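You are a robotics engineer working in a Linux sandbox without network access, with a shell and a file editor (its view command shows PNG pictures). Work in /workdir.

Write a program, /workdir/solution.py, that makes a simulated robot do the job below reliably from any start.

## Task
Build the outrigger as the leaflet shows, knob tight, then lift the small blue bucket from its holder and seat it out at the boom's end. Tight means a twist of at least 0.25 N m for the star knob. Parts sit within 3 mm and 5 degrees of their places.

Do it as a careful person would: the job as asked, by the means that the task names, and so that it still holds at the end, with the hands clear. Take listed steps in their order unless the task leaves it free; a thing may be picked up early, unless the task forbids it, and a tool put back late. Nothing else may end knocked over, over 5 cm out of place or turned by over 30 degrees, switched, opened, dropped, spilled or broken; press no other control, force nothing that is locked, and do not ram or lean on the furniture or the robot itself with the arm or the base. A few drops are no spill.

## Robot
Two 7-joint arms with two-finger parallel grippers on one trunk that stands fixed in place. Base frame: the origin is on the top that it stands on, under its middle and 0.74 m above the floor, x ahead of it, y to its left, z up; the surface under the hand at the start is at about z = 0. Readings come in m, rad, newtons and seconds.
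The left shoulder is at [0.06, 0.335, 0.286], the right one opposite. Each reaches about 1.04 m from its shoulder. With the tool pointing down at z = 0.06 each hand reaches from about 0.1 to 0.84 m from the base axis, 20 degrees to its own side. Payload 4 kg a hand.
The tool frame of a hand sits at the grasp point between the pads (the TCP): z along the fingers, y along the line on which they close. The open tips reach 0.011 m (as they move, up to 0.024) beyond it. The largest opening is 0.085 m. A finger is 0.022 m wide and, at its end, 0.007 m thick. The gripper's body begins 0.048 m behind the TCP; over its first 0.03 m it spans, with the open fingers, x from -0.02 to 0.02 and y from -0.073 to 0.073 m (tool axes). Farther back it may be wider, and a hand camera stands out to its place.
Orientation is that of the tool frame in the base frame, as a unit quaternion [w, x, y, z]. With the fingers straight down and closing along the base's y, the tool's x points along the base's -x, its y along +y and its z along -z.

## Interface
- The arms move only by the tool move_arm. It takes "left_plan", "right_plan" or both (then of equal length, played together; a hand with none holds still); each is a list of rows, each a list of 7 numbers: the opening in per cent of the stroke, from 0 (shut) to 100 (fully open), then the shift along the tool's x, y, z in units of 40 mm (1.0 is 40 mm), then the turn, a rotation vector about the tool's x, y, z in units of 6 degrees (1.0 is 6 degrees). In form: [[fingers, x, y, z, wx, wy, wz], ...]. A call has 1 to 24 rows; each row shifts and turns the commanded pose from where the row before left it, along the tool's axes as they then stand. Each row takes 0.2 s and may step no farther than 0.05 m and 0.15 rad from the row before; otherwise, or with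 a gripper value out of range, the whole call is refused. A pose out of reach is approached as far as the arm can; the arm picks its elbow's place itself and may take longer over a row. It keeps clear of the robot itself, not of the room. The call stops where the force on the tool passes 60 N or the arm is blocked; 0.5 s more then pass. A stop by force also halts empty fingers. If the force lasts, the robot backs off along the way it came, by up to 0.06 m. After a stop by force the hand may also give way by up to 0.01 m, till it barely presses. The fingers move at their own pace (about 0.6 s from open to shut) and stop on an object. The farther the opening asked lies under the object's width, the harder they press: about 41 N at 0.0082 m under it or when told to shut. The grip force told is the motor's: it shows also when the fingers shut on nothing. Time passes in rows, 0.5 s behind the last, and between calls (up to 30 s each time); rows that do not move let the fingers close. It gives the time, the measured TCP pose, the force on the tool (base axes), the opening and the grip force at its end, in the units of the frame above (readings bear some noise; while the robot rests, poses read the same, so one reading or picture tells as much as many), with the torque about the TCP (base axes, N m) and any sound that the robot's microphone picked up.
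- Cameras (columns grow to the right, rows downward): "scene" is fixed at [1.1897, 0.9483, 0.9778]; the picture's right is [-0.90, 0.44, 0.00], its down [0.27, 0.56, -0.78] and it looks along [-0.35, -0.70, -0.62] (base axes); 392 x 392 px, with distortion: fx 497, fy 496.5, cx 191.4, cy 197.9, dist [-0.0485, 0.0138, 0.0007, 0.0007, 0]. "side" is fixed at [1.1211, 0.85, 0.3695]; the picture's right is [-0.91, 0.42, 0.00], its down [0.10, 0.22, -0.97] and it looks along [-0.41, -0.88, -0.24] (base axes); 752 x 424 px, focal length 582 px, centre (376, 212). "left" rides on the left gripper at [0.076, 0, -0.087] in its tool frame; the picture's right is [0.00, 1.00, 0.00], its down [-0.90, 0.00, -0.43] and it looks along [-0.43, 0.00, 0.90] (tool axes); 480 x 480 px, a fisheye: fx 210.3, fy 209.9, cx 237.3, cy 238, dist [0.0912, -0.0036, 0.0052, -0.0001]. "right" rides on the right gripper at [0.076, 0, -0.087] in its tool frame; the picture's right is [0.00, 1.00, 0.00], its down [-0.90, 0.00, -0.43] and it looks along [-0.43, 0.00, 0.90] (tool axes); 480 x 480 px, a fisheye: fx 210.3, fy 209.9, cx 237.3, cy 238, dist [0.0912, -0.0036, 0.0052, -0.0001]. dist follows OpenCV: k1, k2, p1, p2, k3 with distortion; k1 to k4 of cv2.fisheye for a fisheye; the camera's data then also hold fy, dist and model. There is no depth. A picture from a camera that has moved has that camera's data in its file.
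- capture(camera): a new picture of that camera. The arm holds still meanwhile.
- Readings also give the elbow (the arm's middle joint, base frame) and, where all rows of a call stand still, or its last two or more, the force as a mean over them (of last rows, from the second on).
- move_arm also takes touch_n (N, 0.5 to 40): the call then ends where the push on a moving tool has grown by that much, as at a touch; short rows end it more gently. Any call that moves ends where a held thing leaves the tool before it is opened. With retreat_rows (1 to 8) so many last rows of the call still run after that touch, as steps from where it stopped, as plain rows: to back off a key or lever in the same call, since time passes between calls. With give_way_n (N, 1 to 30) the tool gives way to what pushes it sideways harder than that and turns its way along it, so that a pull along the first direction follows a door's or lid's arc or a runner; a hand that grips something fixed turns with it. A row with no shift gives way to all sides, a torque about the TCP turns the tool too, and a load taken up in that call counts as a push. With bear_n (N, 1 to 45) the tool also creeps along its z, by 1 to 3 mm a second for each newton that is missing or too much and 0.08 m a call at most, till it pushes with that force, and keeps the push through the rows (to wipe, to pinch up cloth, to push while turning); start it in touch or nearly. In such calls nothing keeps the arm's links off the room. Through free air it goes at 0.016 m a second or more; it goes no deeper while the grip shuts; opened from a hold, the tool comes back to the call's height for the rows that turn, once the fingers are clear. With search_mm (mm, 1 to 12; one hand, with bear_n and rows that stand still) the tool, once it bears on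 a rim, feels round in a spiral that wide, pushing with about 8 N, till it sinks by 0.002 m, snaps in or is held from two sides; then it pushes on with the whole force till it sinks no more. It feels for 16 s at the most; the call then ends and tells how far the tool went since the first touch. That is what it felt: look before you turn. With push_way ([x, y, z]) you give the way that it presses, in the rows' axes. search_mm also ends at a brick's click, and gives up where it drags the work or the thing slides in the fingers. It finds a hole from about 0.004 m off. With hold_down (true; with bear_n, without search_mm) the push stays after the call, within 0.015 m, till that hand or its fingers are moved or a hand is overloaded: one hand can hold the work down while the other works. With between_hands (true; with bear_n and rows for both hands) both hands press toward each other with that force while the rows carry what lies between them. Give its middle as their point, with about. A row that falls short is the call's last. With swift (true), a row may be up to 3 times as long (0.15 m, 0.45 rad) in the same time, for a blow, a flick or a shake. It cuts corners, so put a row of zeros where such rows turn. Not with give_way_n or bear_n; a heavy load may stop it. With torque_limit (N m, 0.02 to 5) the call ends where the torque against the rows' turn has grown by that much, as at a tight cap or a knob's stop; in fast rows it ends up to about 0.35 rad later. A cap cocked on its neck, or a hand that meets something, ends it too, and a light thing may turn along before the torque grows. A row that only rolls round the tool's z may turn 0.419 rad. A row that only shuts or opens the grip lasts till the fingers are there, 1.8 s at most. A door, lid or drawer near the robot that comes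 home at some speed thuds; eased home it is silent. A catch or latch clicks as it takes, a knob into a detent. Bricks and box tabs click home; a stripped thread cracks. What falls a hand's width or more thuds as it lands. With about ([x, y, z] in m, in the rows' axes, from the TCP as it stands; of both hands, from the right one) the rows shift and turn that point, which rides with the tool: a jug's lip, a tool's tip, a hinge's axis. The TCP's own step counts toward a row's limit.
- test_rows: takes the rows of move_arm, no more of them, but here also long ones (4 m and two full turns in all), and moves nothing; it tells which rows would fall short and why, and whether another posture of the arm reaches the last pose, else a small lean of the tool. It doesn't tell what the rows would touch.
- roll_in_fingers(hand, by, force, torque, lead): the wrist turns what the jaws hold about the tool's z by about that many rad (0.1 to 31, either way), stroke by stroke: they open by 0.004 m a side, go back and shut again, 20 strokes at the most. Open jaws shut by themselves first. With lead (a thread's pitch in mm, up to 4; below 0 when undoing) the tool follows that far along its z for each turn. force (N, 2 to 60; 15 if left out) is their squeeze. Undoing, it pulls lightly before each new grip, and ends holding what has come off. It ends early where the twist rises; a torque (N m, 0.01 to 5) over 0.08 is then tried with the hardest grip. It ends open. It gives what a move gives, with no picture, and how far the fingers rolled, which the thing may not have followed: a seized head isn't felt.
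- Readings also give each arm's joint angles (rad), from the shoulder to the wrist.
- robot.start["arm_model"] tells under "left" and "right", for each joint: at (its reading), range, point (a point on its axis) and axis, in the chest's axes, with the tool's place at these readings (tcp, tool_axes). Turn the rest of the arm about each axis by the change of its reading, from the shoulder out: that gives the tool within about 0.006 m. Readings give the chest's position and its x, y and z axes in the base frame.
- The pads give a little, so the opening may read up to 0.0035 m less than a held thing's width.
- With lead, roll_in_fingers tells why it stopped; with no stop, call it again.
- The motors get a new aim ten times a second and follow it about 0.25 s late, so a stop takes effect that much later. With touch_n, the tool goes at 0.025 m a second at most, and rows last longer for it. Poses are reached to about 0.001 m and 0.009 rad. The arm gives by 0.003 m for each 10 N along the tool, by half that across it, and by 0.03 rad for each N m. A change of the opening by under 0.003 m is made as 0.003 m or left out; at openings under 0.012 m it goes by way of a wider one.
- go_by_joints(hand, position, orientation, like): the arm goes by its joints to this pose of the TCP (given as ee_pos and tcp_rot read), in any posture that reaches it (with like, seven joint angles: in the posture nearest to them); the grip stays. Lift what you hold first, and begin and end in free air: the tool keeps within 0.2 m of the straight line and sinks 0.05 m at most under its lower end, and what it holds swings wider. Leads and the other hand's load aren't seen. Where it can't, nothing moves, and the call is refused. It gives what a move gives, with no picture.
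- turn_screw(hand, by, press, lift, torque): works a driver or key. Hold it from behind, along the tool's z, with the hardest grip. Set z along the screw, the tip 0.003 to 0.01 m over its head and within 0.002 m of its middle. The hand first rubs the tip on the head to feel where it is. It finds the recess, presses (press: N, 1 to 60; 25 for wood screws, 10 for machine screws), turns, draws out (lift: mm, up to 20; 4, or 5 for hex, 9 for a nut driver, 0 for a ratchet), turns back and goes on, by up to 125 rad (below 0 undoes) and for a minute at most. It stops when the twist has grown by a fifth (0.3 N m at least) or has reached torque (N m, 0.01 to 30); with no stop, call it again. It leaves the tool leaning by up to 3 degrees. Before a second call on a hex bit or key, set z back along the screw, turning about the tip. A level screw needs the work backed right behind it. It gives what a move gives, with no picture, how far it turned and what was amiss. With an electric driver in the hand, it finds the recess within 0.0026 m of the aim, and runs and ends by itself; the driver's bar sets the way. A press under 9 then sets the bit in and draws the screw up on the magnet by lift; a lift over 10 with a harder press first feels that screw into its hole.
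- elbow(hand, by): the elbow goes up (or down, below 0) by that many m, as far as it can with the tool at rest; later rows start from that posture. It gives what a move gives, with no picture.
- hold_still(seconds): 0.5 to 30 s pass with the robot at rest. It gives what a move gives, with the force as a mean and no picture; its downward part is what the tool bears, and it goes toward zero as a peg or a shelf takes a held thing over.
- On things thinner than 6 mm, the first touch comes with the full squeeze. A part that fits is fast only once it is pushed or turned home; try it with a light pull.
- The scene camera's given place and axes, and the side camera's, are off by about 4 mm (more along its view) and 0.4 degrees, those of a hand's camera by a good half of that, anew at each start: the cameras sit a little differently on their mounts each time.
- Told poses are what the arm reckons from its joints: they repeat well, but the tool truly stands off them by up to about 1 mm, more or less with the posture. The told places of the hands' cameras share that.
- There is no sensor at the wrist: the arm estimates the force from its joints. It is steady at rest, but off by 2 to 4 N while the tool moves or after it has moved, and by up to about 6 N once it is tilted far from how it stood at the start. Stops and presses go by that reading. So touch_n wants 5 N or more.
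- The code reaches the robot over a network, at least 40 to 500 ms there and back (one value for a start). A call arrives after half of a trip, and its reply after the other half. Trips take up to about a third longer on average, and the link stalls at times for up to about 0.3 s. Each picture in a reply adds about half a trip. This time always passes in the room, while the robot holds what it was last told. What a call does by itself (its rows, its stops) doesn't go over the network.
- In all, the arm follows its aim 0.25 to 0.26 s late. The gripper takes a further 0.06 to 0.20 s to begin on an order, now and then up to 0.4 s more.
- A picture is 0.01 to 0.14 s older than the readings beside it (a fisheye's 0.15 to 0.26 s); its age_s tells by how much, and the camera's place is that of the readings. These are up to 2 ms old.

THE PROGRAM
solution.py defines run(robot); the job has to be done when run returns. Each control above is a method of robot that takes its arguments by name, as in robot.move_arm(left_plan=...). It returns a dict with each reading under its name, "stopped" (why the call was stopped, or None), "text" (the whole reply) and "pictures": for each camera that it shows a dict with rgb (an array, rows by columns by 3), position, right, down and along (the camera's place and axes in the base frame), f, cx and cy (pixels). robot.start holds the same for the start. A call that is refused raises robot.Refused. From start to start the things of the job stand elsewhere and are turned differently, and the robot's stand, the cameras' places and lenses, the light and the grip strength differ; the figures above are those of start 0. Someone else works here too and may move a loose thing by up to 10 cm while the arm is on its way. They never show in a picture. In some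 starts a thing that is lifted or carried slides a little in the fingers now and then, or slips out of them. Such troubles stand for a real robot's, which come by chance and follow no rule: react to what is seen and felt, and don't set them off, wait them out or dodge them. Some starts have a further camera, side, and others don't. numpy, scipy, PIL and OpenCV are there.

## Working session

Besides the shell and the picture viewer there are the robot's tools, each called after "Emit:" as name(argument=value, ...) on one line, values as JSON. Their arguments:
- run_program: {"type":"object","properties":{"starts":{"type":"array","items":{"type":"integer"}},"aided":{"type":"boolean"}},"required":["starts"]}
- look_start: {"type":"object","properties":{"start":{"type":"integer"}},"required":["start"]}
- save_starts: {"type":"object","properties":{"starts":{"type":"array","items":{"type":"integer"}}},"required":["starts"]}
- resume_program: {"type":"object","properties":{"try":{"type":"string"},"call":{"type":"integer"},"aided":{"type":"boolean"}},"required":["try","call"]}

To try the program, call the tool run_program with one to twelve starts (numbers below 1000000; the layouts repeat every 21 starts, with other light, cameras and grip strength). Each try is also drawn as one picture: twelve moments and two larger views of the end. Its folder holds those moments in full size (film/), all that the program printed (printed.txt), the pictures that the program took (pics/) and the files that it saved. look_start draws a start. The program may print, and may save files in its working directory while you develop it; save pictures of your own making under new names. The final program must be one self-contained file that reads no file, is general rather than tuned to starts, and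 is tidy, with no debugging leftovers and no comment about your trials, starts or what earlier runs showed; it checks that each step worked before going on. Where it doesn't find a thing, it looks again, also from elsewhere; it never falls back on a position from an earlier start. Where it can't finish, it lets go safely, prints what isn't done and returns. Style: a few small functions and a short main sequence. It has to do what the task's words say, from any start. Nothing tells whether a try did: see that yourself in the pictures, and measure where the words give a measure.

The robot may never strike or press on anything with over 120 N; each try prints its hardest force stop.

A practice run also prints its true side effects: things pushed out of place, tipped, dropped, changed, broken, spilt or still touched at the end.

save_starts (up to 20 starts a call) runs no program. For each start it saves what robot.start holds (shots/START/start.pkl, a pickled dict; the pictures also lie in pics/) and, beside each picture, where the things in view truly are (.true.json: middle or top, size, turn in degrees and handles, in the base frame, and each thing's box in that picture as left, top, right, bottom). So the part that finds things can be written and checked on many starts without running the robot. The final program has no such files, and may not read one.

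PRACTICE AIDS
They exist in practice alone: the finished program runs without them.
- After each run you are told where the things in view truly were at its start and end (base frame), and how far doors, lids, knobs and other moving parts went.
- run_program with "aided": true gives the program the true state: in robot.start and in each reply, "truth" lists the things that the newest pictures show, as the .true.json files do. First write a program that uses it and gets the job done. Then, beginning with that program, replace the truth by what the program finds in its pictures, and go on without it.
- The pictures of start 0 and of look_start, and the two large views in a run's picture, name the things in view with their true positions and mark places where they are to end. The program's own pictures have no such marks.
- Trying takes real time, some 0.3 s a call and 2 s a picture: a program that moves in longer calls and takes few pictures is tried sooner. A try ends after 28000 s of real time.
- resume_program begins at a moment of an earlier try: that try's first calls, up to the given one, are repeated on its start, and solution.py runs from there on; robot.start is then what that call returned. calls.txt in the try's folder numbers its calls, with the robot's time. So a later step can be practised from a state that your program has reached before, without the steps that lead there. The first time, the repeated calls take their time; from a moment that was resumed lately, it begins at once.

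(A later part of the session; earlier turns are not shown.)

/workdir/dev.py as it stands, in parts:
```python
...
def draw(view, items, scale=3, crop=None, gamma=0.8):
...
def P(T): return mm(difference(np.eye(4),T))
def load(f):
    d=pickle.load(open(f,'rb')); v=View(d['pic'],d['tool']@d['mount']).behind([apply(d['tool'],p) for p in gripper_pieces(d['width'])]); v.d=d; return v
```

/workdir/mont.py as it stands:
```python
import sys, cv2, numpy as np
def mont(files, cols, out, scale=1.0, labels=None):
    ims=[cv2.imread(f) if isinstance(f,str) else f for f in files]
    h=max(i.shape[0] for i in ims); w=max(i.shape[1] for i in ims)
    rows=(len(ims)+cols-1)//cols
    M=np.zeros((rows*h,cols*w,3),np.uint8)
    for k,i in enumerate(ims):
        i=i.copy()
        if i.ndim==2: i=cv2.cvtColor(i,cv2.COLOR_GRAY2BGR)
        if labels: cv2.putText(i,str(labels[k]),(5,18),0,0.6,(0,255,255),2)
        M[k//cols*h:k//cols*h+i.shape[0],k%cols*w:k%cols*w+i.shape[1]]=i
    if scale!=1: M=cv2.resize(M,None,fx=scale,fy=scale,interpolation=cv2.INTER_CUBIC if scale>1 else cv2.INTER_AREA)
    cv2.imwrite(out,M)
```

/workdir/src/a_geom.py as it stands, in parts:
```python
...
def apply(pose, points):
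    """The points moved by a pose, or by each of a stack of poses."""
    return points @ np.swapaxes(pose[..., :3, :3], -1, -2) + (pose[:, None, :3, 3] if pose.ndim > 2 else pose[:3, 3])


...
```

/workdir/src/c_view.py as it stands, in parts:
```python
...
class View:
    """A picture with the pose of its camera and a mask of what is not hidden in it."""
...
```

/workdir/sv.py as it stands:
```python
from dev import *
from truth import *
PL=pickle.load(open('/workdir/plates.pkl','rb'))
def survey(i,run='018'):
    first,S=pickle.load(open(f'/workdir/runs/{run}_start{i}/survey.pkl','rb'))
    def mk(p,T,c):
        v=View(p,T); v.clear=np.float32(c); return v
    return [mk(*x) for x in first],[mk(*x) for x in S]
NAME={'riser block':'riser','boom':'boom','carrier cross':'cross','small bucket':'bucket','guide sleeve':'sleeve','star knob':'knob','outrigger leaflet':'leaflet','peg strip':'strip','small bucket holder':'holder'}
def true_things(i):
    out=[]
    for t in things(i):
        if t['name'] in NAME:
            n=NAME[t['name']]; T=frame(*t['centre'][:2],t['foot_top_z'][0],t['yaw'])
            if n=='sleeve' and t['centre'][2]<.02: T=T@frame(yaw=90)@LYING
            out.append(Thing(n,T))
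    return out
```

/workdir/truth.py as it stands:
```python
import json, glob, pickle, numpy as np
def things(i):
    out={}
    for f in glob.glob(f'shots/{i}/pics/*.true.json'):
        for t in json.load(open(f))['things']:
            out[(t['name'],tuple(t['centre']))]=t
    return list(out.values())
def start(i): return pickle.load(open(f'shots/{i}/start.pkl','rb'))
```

View /workdir/v/a.png

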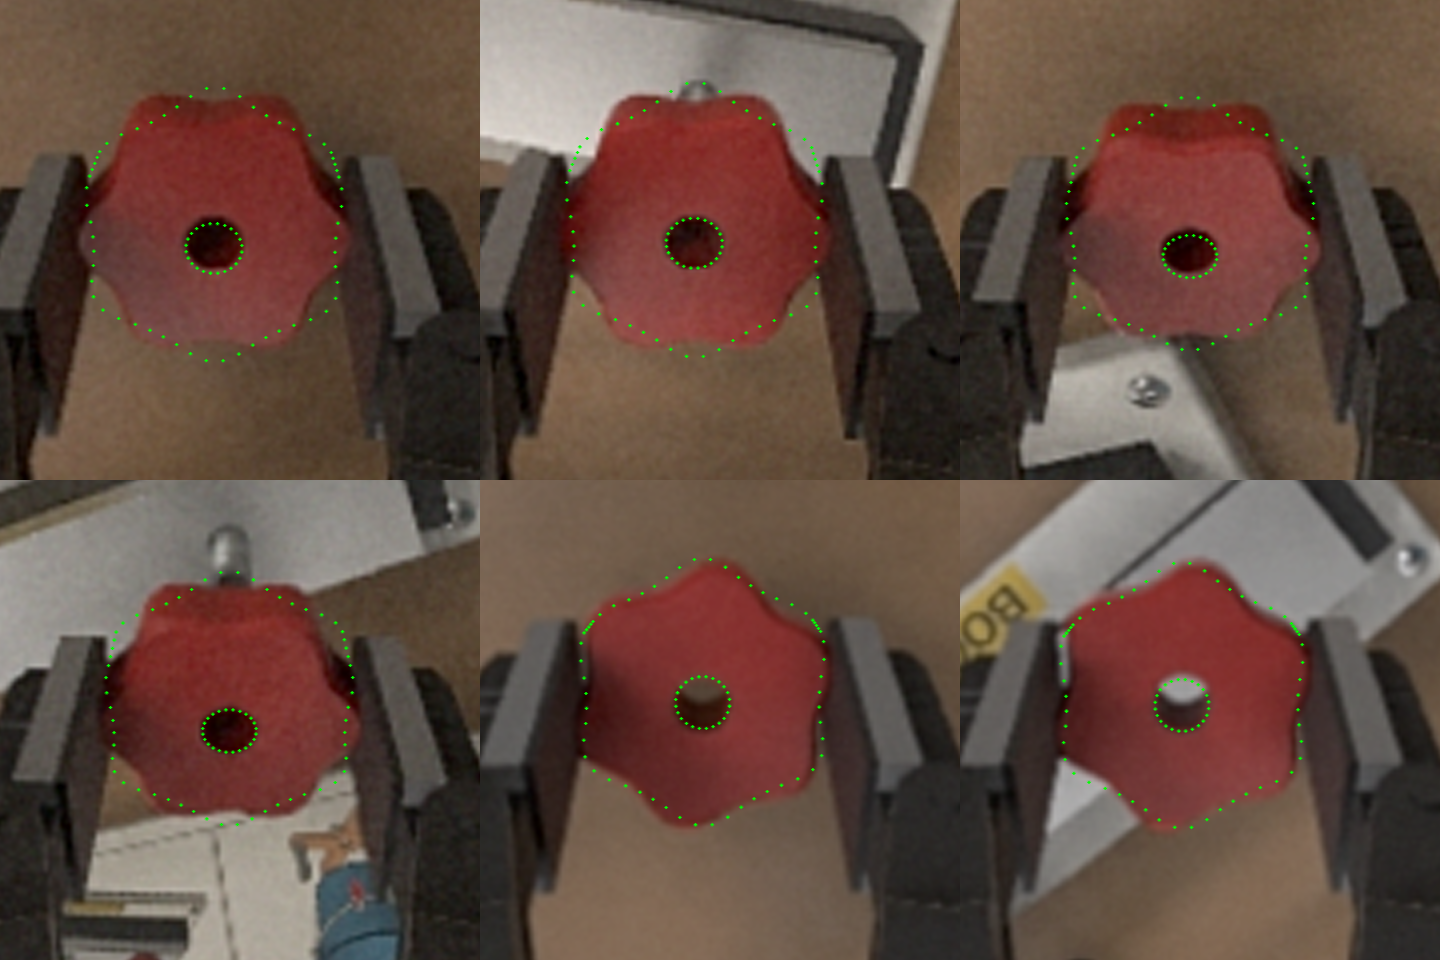

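```bash
cd /workdir && python3 - <<'EOF'
from dev import *
from truth import *
ims=[]
for s,k in ((4,43),(7,58)):
    pic,pose,tool,w,name,before,held=pickle.load(open(f'runs/025_start{s}/hold{k:02d}.pkl','rb'))
    ims.append(draw(View(pic,pose),[(name,tool@held)],3,(20,100,460,400)))
mont(ims,1,'v/a.png',1)
m=start(3)['arm_model']
for s in m: print(s,np.round(m[s]['range'],2).tolist(),np.round(m[s]['at'],2), np.round(m[s]['axis'],2).tolist())
EOF
grep -h "out of reach" runs/025_start*/log.txt | grep -v elbow | cut -c1-400 | head -3; grep -B12 -m1 "in the way" runs/025_start5/log.txt | cut -c1-200
```

```text
left [[-3.05, 3.05], [-2.2, 2.2], [-3.05, 3.05], [0.03, 2.53], [-3.05, 3.05], [-2.04, 2.04], [-3.05, 3.05]] [ 0.22  0.4  -0.44  1.5   0.17  1.28  2.46] [[0.0, 0.0, -1.0], [0.22, 0.98, 0.0], [0.38, -0.08, 0.92], [0.58, 0.8, -0.17], [0.74, -0.6, -0.29], [0.63, 0.78, 0.0], [0.0, 0.0, -1.0]]
right [[-3.05, 3.05], [-2.2, 2.2], [-3.05, 3.05], [0.03, 2.53], [-3.05, 3.05], [-2.04, 2.04], [-3.05, 3.05]] [ 1.97 -0.48  1.25  1.75  0.46  1.56  2.38] [[0.0, 0.0, 1.0], [-0.92, -0.39, 0.0], [-0.18, 0.43, -0.89], [-0.62, 0.65, 0.44], [-0.72, -0.69, 0.01], [-0.69, 0.72, 0.0], [-0.0, -0.0, 1.0]]
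  #184 t585 move_arm {'right_plan': 14} p[560.5 -69.2 290.3] F[ 1.4  0.8 -2.5] w9.1  ['right hand out of reach, approached as far as the arm can: row 7 (row 7: joint 1 at its end (1 is at the shoulder); short by 0.016 m and 0.0 rad)']
  #211 t647 move_arm {'right_plan': 14} p[563.3 -71.8 289.9] F[-2.1 -0.7 -0.4] w10.1  ['right hand out of reach, approached as far as the arm can: row 7 (row 7: joint 1 at its end (1 is at the shoulder); short by 0.017 m and 0.0 rad)']
  #239 t712 move_arm {'right_plan': 14} p[581.  -97.7 291.2] F[ 0.1  0.7 -2.8] w10.1  ['right hand out of reach, approached as far as the arm can: row 5 (row 5: joint 1 at its end (1 is at the shoulder); short by 0.018 m and 0.0 rad)']
hold[38] sleeve moved [ 0.   0.  -0.4 -0.  -0.1  0. ] w 15.6
  #158 t542 move_arm {'left_plan': 21} p[537.7 -25.8 192.7] F[-0.2  1.  -0.2] w15.6  
hold[39] sleeve moved [-0.2 -0.  -0.7  0.   0.1 -0. ] w 15.6
refit[40] cross share 0.89 moved [-0.4 -0.5 -0.1  0.  -0.   1.2] at [204.4  -0.4  56.6  -0.   -0.1  91.3]
  #160 t544 move_arm {'left_plan': 7} p[536.4 -25.  173.7] F[-0.9  2.2  0.2] w15.6  
  #161 t547 move_arm {'left_plan': 9, 'touch_n': 8} p[537.9 -24.4 132.3] F[ 0.9 -0.7  2.6] w15.9 stopped in row 7 (left hand): TOUCH 
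  #162 t548 move_arm {'left_plan': 4} p[537.9 -24.4 132.2] F[ 1.2 -0.9  2. ] w33.5  
  #163 t550 move_arm {'left_plan': 7} p[538.2 -24.3 156.3] F[-0.9  0.6  0.2] w33.5  
  #164 t553 move_arm {'left_plan': 8} p[537.9 -24.9 186.6] F[ 1.  -0.8  3.2] w33.5  
refit[41] sleeve share 0.94 moved [ 0.9 -0.3 -0.1  0.   0.  -0.2] at [ 278.     0.5   70.6    0.1   -0.  -108.9]
fit_part === sleeve DONE [ 278.     0.5   70.6    0.1   -0.  -108.9] [32.7s]
plan_step bucket left cost 0.6 pick [-80.71   0.65   0.15  80.36  -9.85  -8.61] place [-39.63   0.47   0.2   46.09  -9.85  -8.63] [0.3s]
fit_part TROUBLE the right arm is in the way
```

View /workdir/v/a.png

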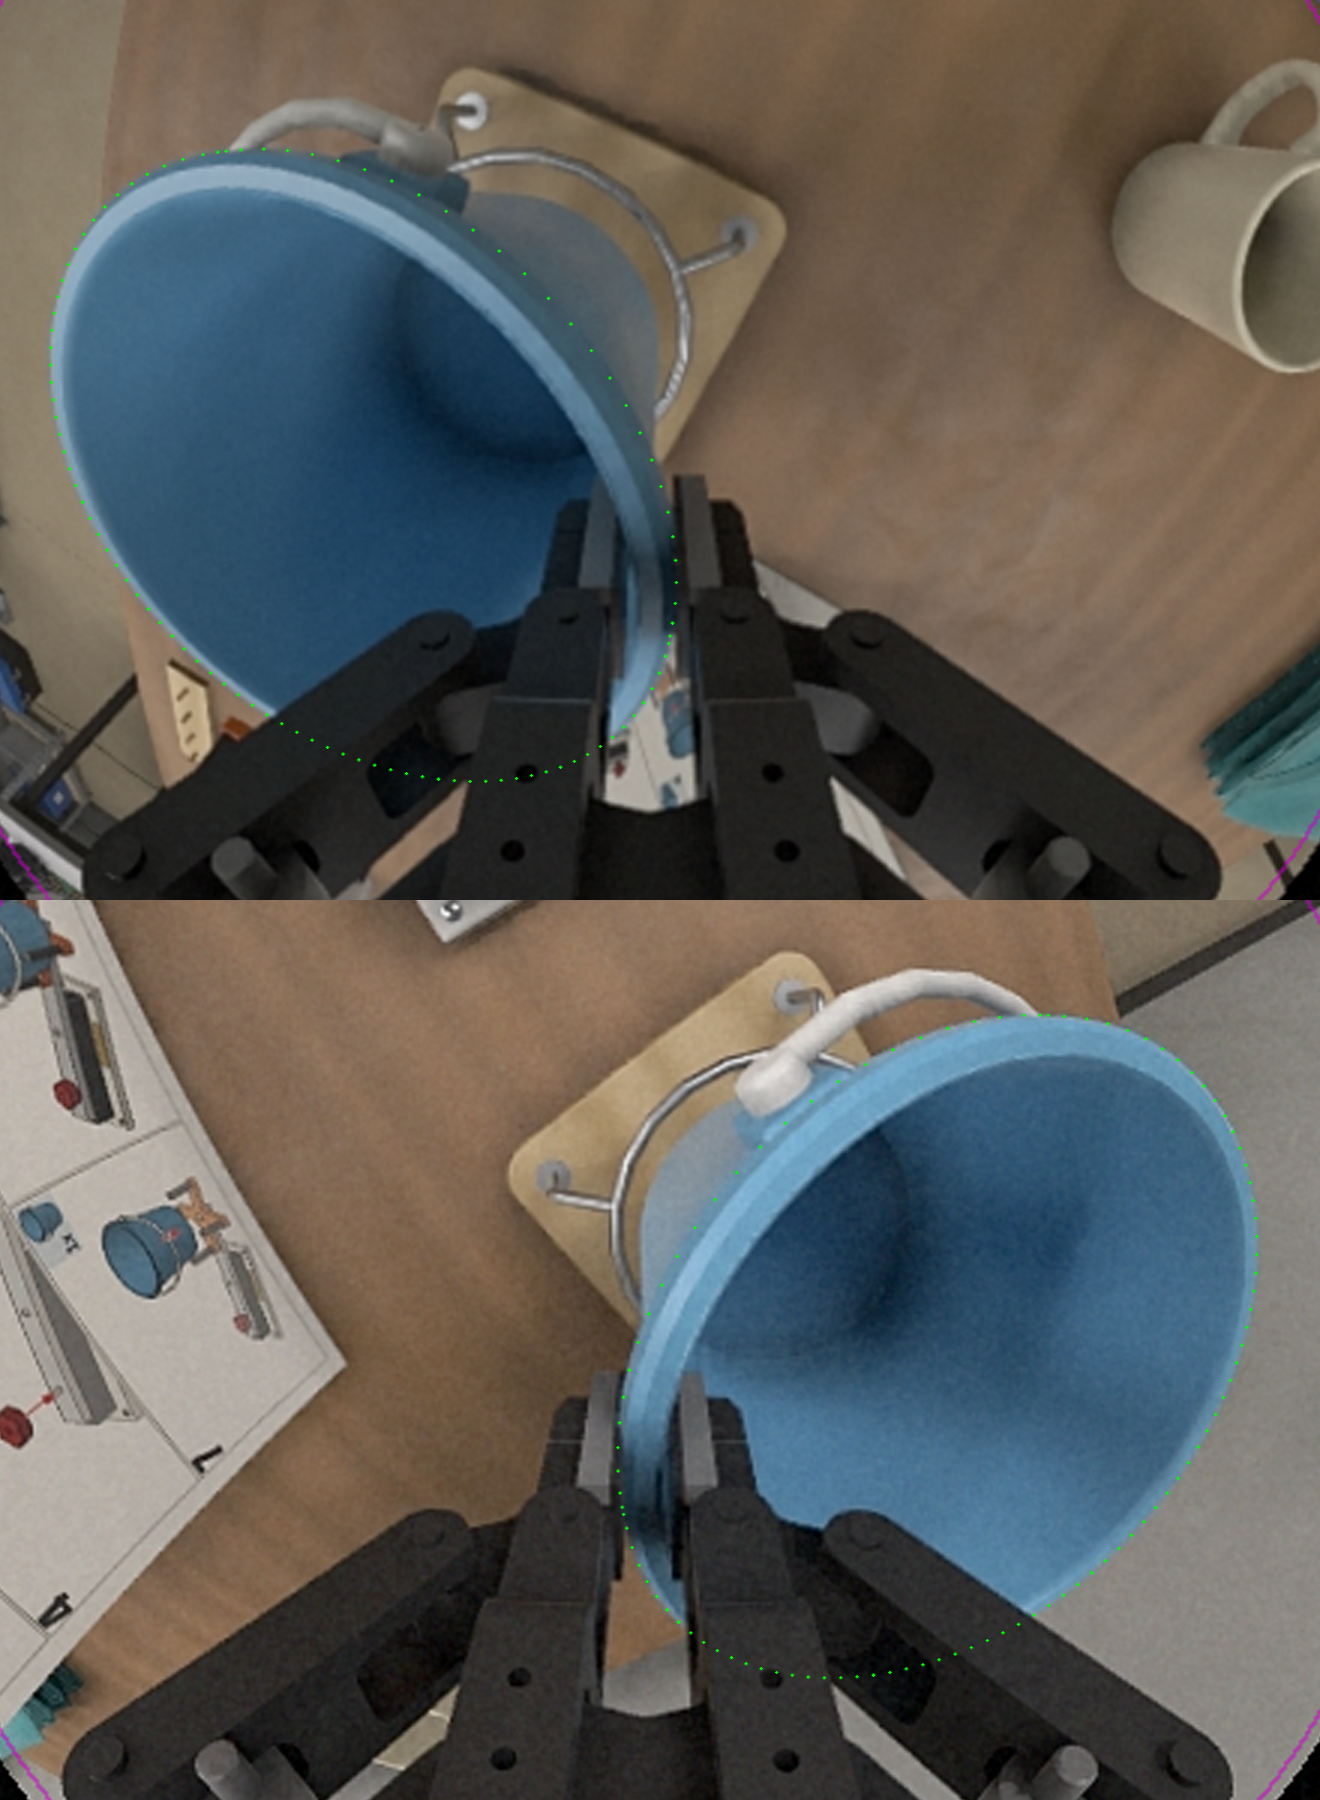

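```bash
cd /workdir && python3 - <<'EOF'
from dev import *
from truth import *
for i in list(range(0,24)):
    s=start(i); o=f'{i:2d}'
    for side in ('left','right'):
        m=s['arm_model'][side]; ax=np.array(m['axis']); pt=np.array(m['point']); e=np.array(s[side+'_elbow'])-pt[0]
        o+=f" | q{np.array(s[side+'_joint angles'])} a1 {ax[0,2]:+.0f} a7 {ax[6]@np.array(m['tool_axes'][2]):+.0f} up {np.degrees(np.arctan2(e[1],e[0])):4.0f} sh {pt[0,:2]}"
    print(o)
EOF
```

```text
 0 | q[ 0.01  0.23 -0.5   1.42  0.11  1.52  2.64] a1 -1 a7 +1 up    3 sh [0.06 0.33] | q[-0.36  0.54 -1.02  1.41  0.46  1.44  2.48] a1 +1 a7 -1 up  -23 sh [ 0.06 -0.33]
 1 | q[-0.45  0.38 -1.15  1.56  0.35  1.43  2.41] a1 -1 a7 +1 up   29 sh [0.06 0.33] | q[-0.21  0.36 -0.84  1.65  0.28  1.26  2.46] a1 +1 a7 -1 up  -15 sh [ 0.06 -0.33]
 2 | q[ 0.45  0.52  0.9   1.41 -0.41  1.41 -2.69] a1 -1 a7 +1 up  -24 sh [0.06 0.33] | q[ 0.25  0.38 -0.43  1.39  0.16  1.4   2.47] a1 +1 a7 -1 up   12 sh [ 0.06 -0.33]
 3 | q[ 0.22  0.4  -0.45  1.5   0.17  1.28  2.46] a1 -1 a7 +1 up  -11 sh [0.06 0.33] | q[ 1.97 -0.48  1.25  1.75  0.46  1.55  2.38] a1 +1 a7 -1 up  -64 sh [ 0.06 -0.33]
 4 | q[ 0.5   0.56  0.99  1.42 -0.46  1.41 -2.65] a1 -1 a7 +1 up  -27 sh [0.06 0.33] | q[ 0.4   0.19 -0.32  1.51  0.06  1.45  2.42] a1 +1 a7 -1 up   19 sh [ 0.06 -0.33]
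 5 | q[ 0.69  0.52 -0.    0.94  0.    1.68  2.45] a1 -1 a7 +1 up  -38 sh [0.06 0.33] | q[ 0.09  0.34  0.7   1.65 -0.23  1.24 -2.48] a1 +1 a7 -1 up    2 sh [ 0.06 -0.33]
 6 | q[ 0.13  0.38 -0.55  1.47  0.2   1.35  2.45] a1 -1 a7 +1 up   -5 sh [0.06 0.33] | q[-0.65  0.59 -1.38  1.47  0.58  1.55  2.44] a1 +1 a7 -1 up  -40 sh [ 0.06 -0.33]
 7 | q[ 0.39  0.23 -0.36  1.52  0.08  1.41  2.38] a1 -1 a7 +1 up  -19 sh [0.06 0.33] | q[-0.64  0.6  -1.29  1.61  0.59  1.38  2.43] a1 +1 a7 -1 up  -39 sh [ 0.06 -0.33]
 8 | q[ 0.69  0.65 -0.25  0.72  0.15  1.78  2.28] a1 -1 a7 +1 up  -38 sh [0.06 0.33] | q[-0.94  0.42  0.49  1.36 -0.2   1.4  -1.71] a1 +1 a7 -1 up  -56 sh [ 0.06 -0.33]
 9 | q[-0.65  0.49 -1.19  1.54  0.46  1.43  2.57] a1 -1 a7 +1 up   40 sh [0.06 0.33] | q[-0.05  0.32 -0.69  1.44  0.2   1.46  2.5 ] a1 +1 a7 -1 up   -6 sh [ 0.06 -0.33]
10 | q[ 0.8   0.63  0.07  0.74 -0.04  1.77  2.38] a1 -1 a7 +1 up  -45 sh [0.06 0.33] | q[-0.56  0.44  0.26  1.4  -0.11  1.31 -2.32] a1 +1 a7 -1 up  -34 sh [ 0.06 -0.33]
11 | q[-0.03  0.32 -0.67  1.44  0.2   1.45  2.5 ] a1 -1 a7 +1 up    4 sh [0.06 0.33] | q[-0.3   0.54 -0.92  1.46  0.43  1.35  2.49] a1 +1 a7 -1 up  -19 sh [ 0.06 -0.33]
12 | q[-0.31  0.4  -0.7   1.56  0.26  1.28  2.71] a1 -1 a7 +1 up   20 sh [0.06 0.33] | q[-0.    0.39 -0.72  1.45  0.26  1.4   2.42] a1 +1 a7 -1 up   -3 sh [ 0.06 -0.33]
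13 | q[ 0.37  0.19 -0.35  1.5   0.07  1.47  2.42] a1 -1 a7 +1 up  -17 sh [0.06 0.33] | q[-0.51  0.38 -1.25  1.49  0.36  1.53  2.41] a1 +1 a7 -1 up  -33 sh [ 0.06 -0.33]
14 | q[-0.71  0.44 -1.48  1.59  0.44  1.51  2.35] a1 -1 a7 +1 up   45 sh [0.06 0.33] | q[-0.02  0.33 -0.68  1.4   0.2   1.49  2.49] a1 +1 a7 -1 up   -4 sh [ 0.06 -0.33]
15 | q[ 0.31  0.4  -0.37  1.39  0.14  1.38  2.46] a1 -1 a7 +1 up  -16 sh [0.06 0.33] | q[ 1.97 -0.55  1.19  1.78  0.51  1.58  2.31] a1 +1 a7 -1 up  -65 sh [ 0.06 -0.33]
16 | q[-0.15  0.2  -0.61  1.55  0.11  1.43  2.68] a1 -1 a7 +1 up   13 sh [0.06 0.33] | q[ 0.02  0.27 -0.54  1.46  0.14  1.45  2.58] a1 +1 a7 -1 up   -2 sh [ 0.06 -0.33]
17 | q[ 0.41  0.19 -0.31  1.45  0.06  1.5   2.42] a1 -1 a7 +1 up  -20 sh [0.06 0.33] | q[-0.71  0.58 -1.42  1.48  0.58  1.56  2.45] a1 +1 a7 -1 up  -43 sh [ 0.06 -0.33]
18 | q[ 0.08  0.37 -0.56  1.54  0.2   1.29  2.47] a1 -1 a7 +1 up   -2 sh [0.06 0.33] | q[ 1.91 -0.55  1.11  1.72  0.48  1.67  2.33] a1 +1 a7 -1 up  -68 sh [ 0.06 -0.33]
19 | q[-2.22 -0.8  -1.32  1.64 -0.78  1.7  -2.26] a1 -1 a7 +1 up  -55 sh [0.06 0.33] | q[ 0.11  0.36 -0.57  1.39  0.2   1.45  2.46] a1 +1 a7 -1 up    4 sh [ 0.06 -0.33]
20 | q[-0.4   0.58 -1.1   1.46  0.51  1.42  2.44] a1 -1 a7 +1 up   25 sh [0.06 0.33] | q[-0.32  0.56 -0.97  1.45  0.46  1.38  2.47] a1 +1 a7 -1 up  -20 sh [ 0.06 -0.33]
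21 | q[ 0.11  0.34 -0.51  1.54  0.17  1.31  2.51] a1 -1 a7 +1 up   -4 sh [0.06 0.33] | q[-0.24  0.27 -0.82  1.44  0.19  1.52  2.57] a1 +1 a7 -1 up  -18 sh [ 0.06 -0.33]
22 | q[ 0.24  0.15 -0.44  1.53  0.06  1.48  2.46] a1 -1 a7 +1 up   -8 sh [0.06 0.33] | q[-0.02  0.32 -0.65  1.49  0.2   1.4   2.5 ] a1 +1 a7 -1 up   -4 sh [ 0.06 -0.33]
23 | q[ 2.17 -0.62  1.21  1.68  0.58  1.68  2.18] a1 -1 a7 +1 up   53 sh [0.06 0.33] | q[ 0.15  0.38 -0.55  1.42  0.2   1.39  2.44] a1 +1 a7 -1 up    6 sh [ 0.06 -0.33]
```

```bash
cd /workdir && python3 - <<'EOF'
from sv import *
seen=collections.defaultdict(set)
for i in range(40):
    for t in things(i):
        if t['name'] not in NAME and 'handle' not in t['name']:
            p=apply(inv(PL[i%21]),np.array(t['centre']))
            seen[t['name']].add((round(p[0],2),round(p[1],2),round(p[2],2),tuple(t.get('size',()))))
for k,v in seen.items(): print(k,[tuple(map(float,x[:3]))+(x[3],) for x in sorted(v)[:3]])
for i in range(21): print(i,P(inv(PL[i]))[[0,1,5]].round(),end='; ')
import cv2
mont([f'shots/{i}/pics/'+[f for f in os.listdir(f'shots/{i}/pics') if f.endswith('scene.png')][0] for i in (5,2,8,19,6,10)],3,'v/a.png',1.3)
EOF
```

```text
calculator [(0.57, 0.29, 0.0, (0.1, 0.145, 0.02)), (0.57, 0.29, 0.01, (0.1, 0.145, 0.02)), (0.57, 0.3, 0.01, (0.1, 0.145, 0.02))]
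0 [220. 606. -90.]; 1 [ 418.  305. -135.]; 2 [ 418.  307. -135.]; 3 [219. 604. -90.]; 4 [ 420.  306. -135.]; 5 [-80. 406. -45.]; 6 [219. 606. -90.]; 7 [220. 605. -90.]; 8 [270. 655. -45.]; 9 [ 420.  305. -135.]; 10 [-282.  204.    0.]; 11 [ 417.  304. -135.]; 12 [ 419.  307. -135.]; 13 [218. 605. -90.]; 14 [ 419.  306. -135.]; 15 [-329.  156.   -0.]; 16 [ 416.  308. -134.]; 17 [224. 605. -90.]; 18 [221. 607. -90.]; 19 [ 371.  254. -135.]; 20 [221. 600. -90.]; 
```

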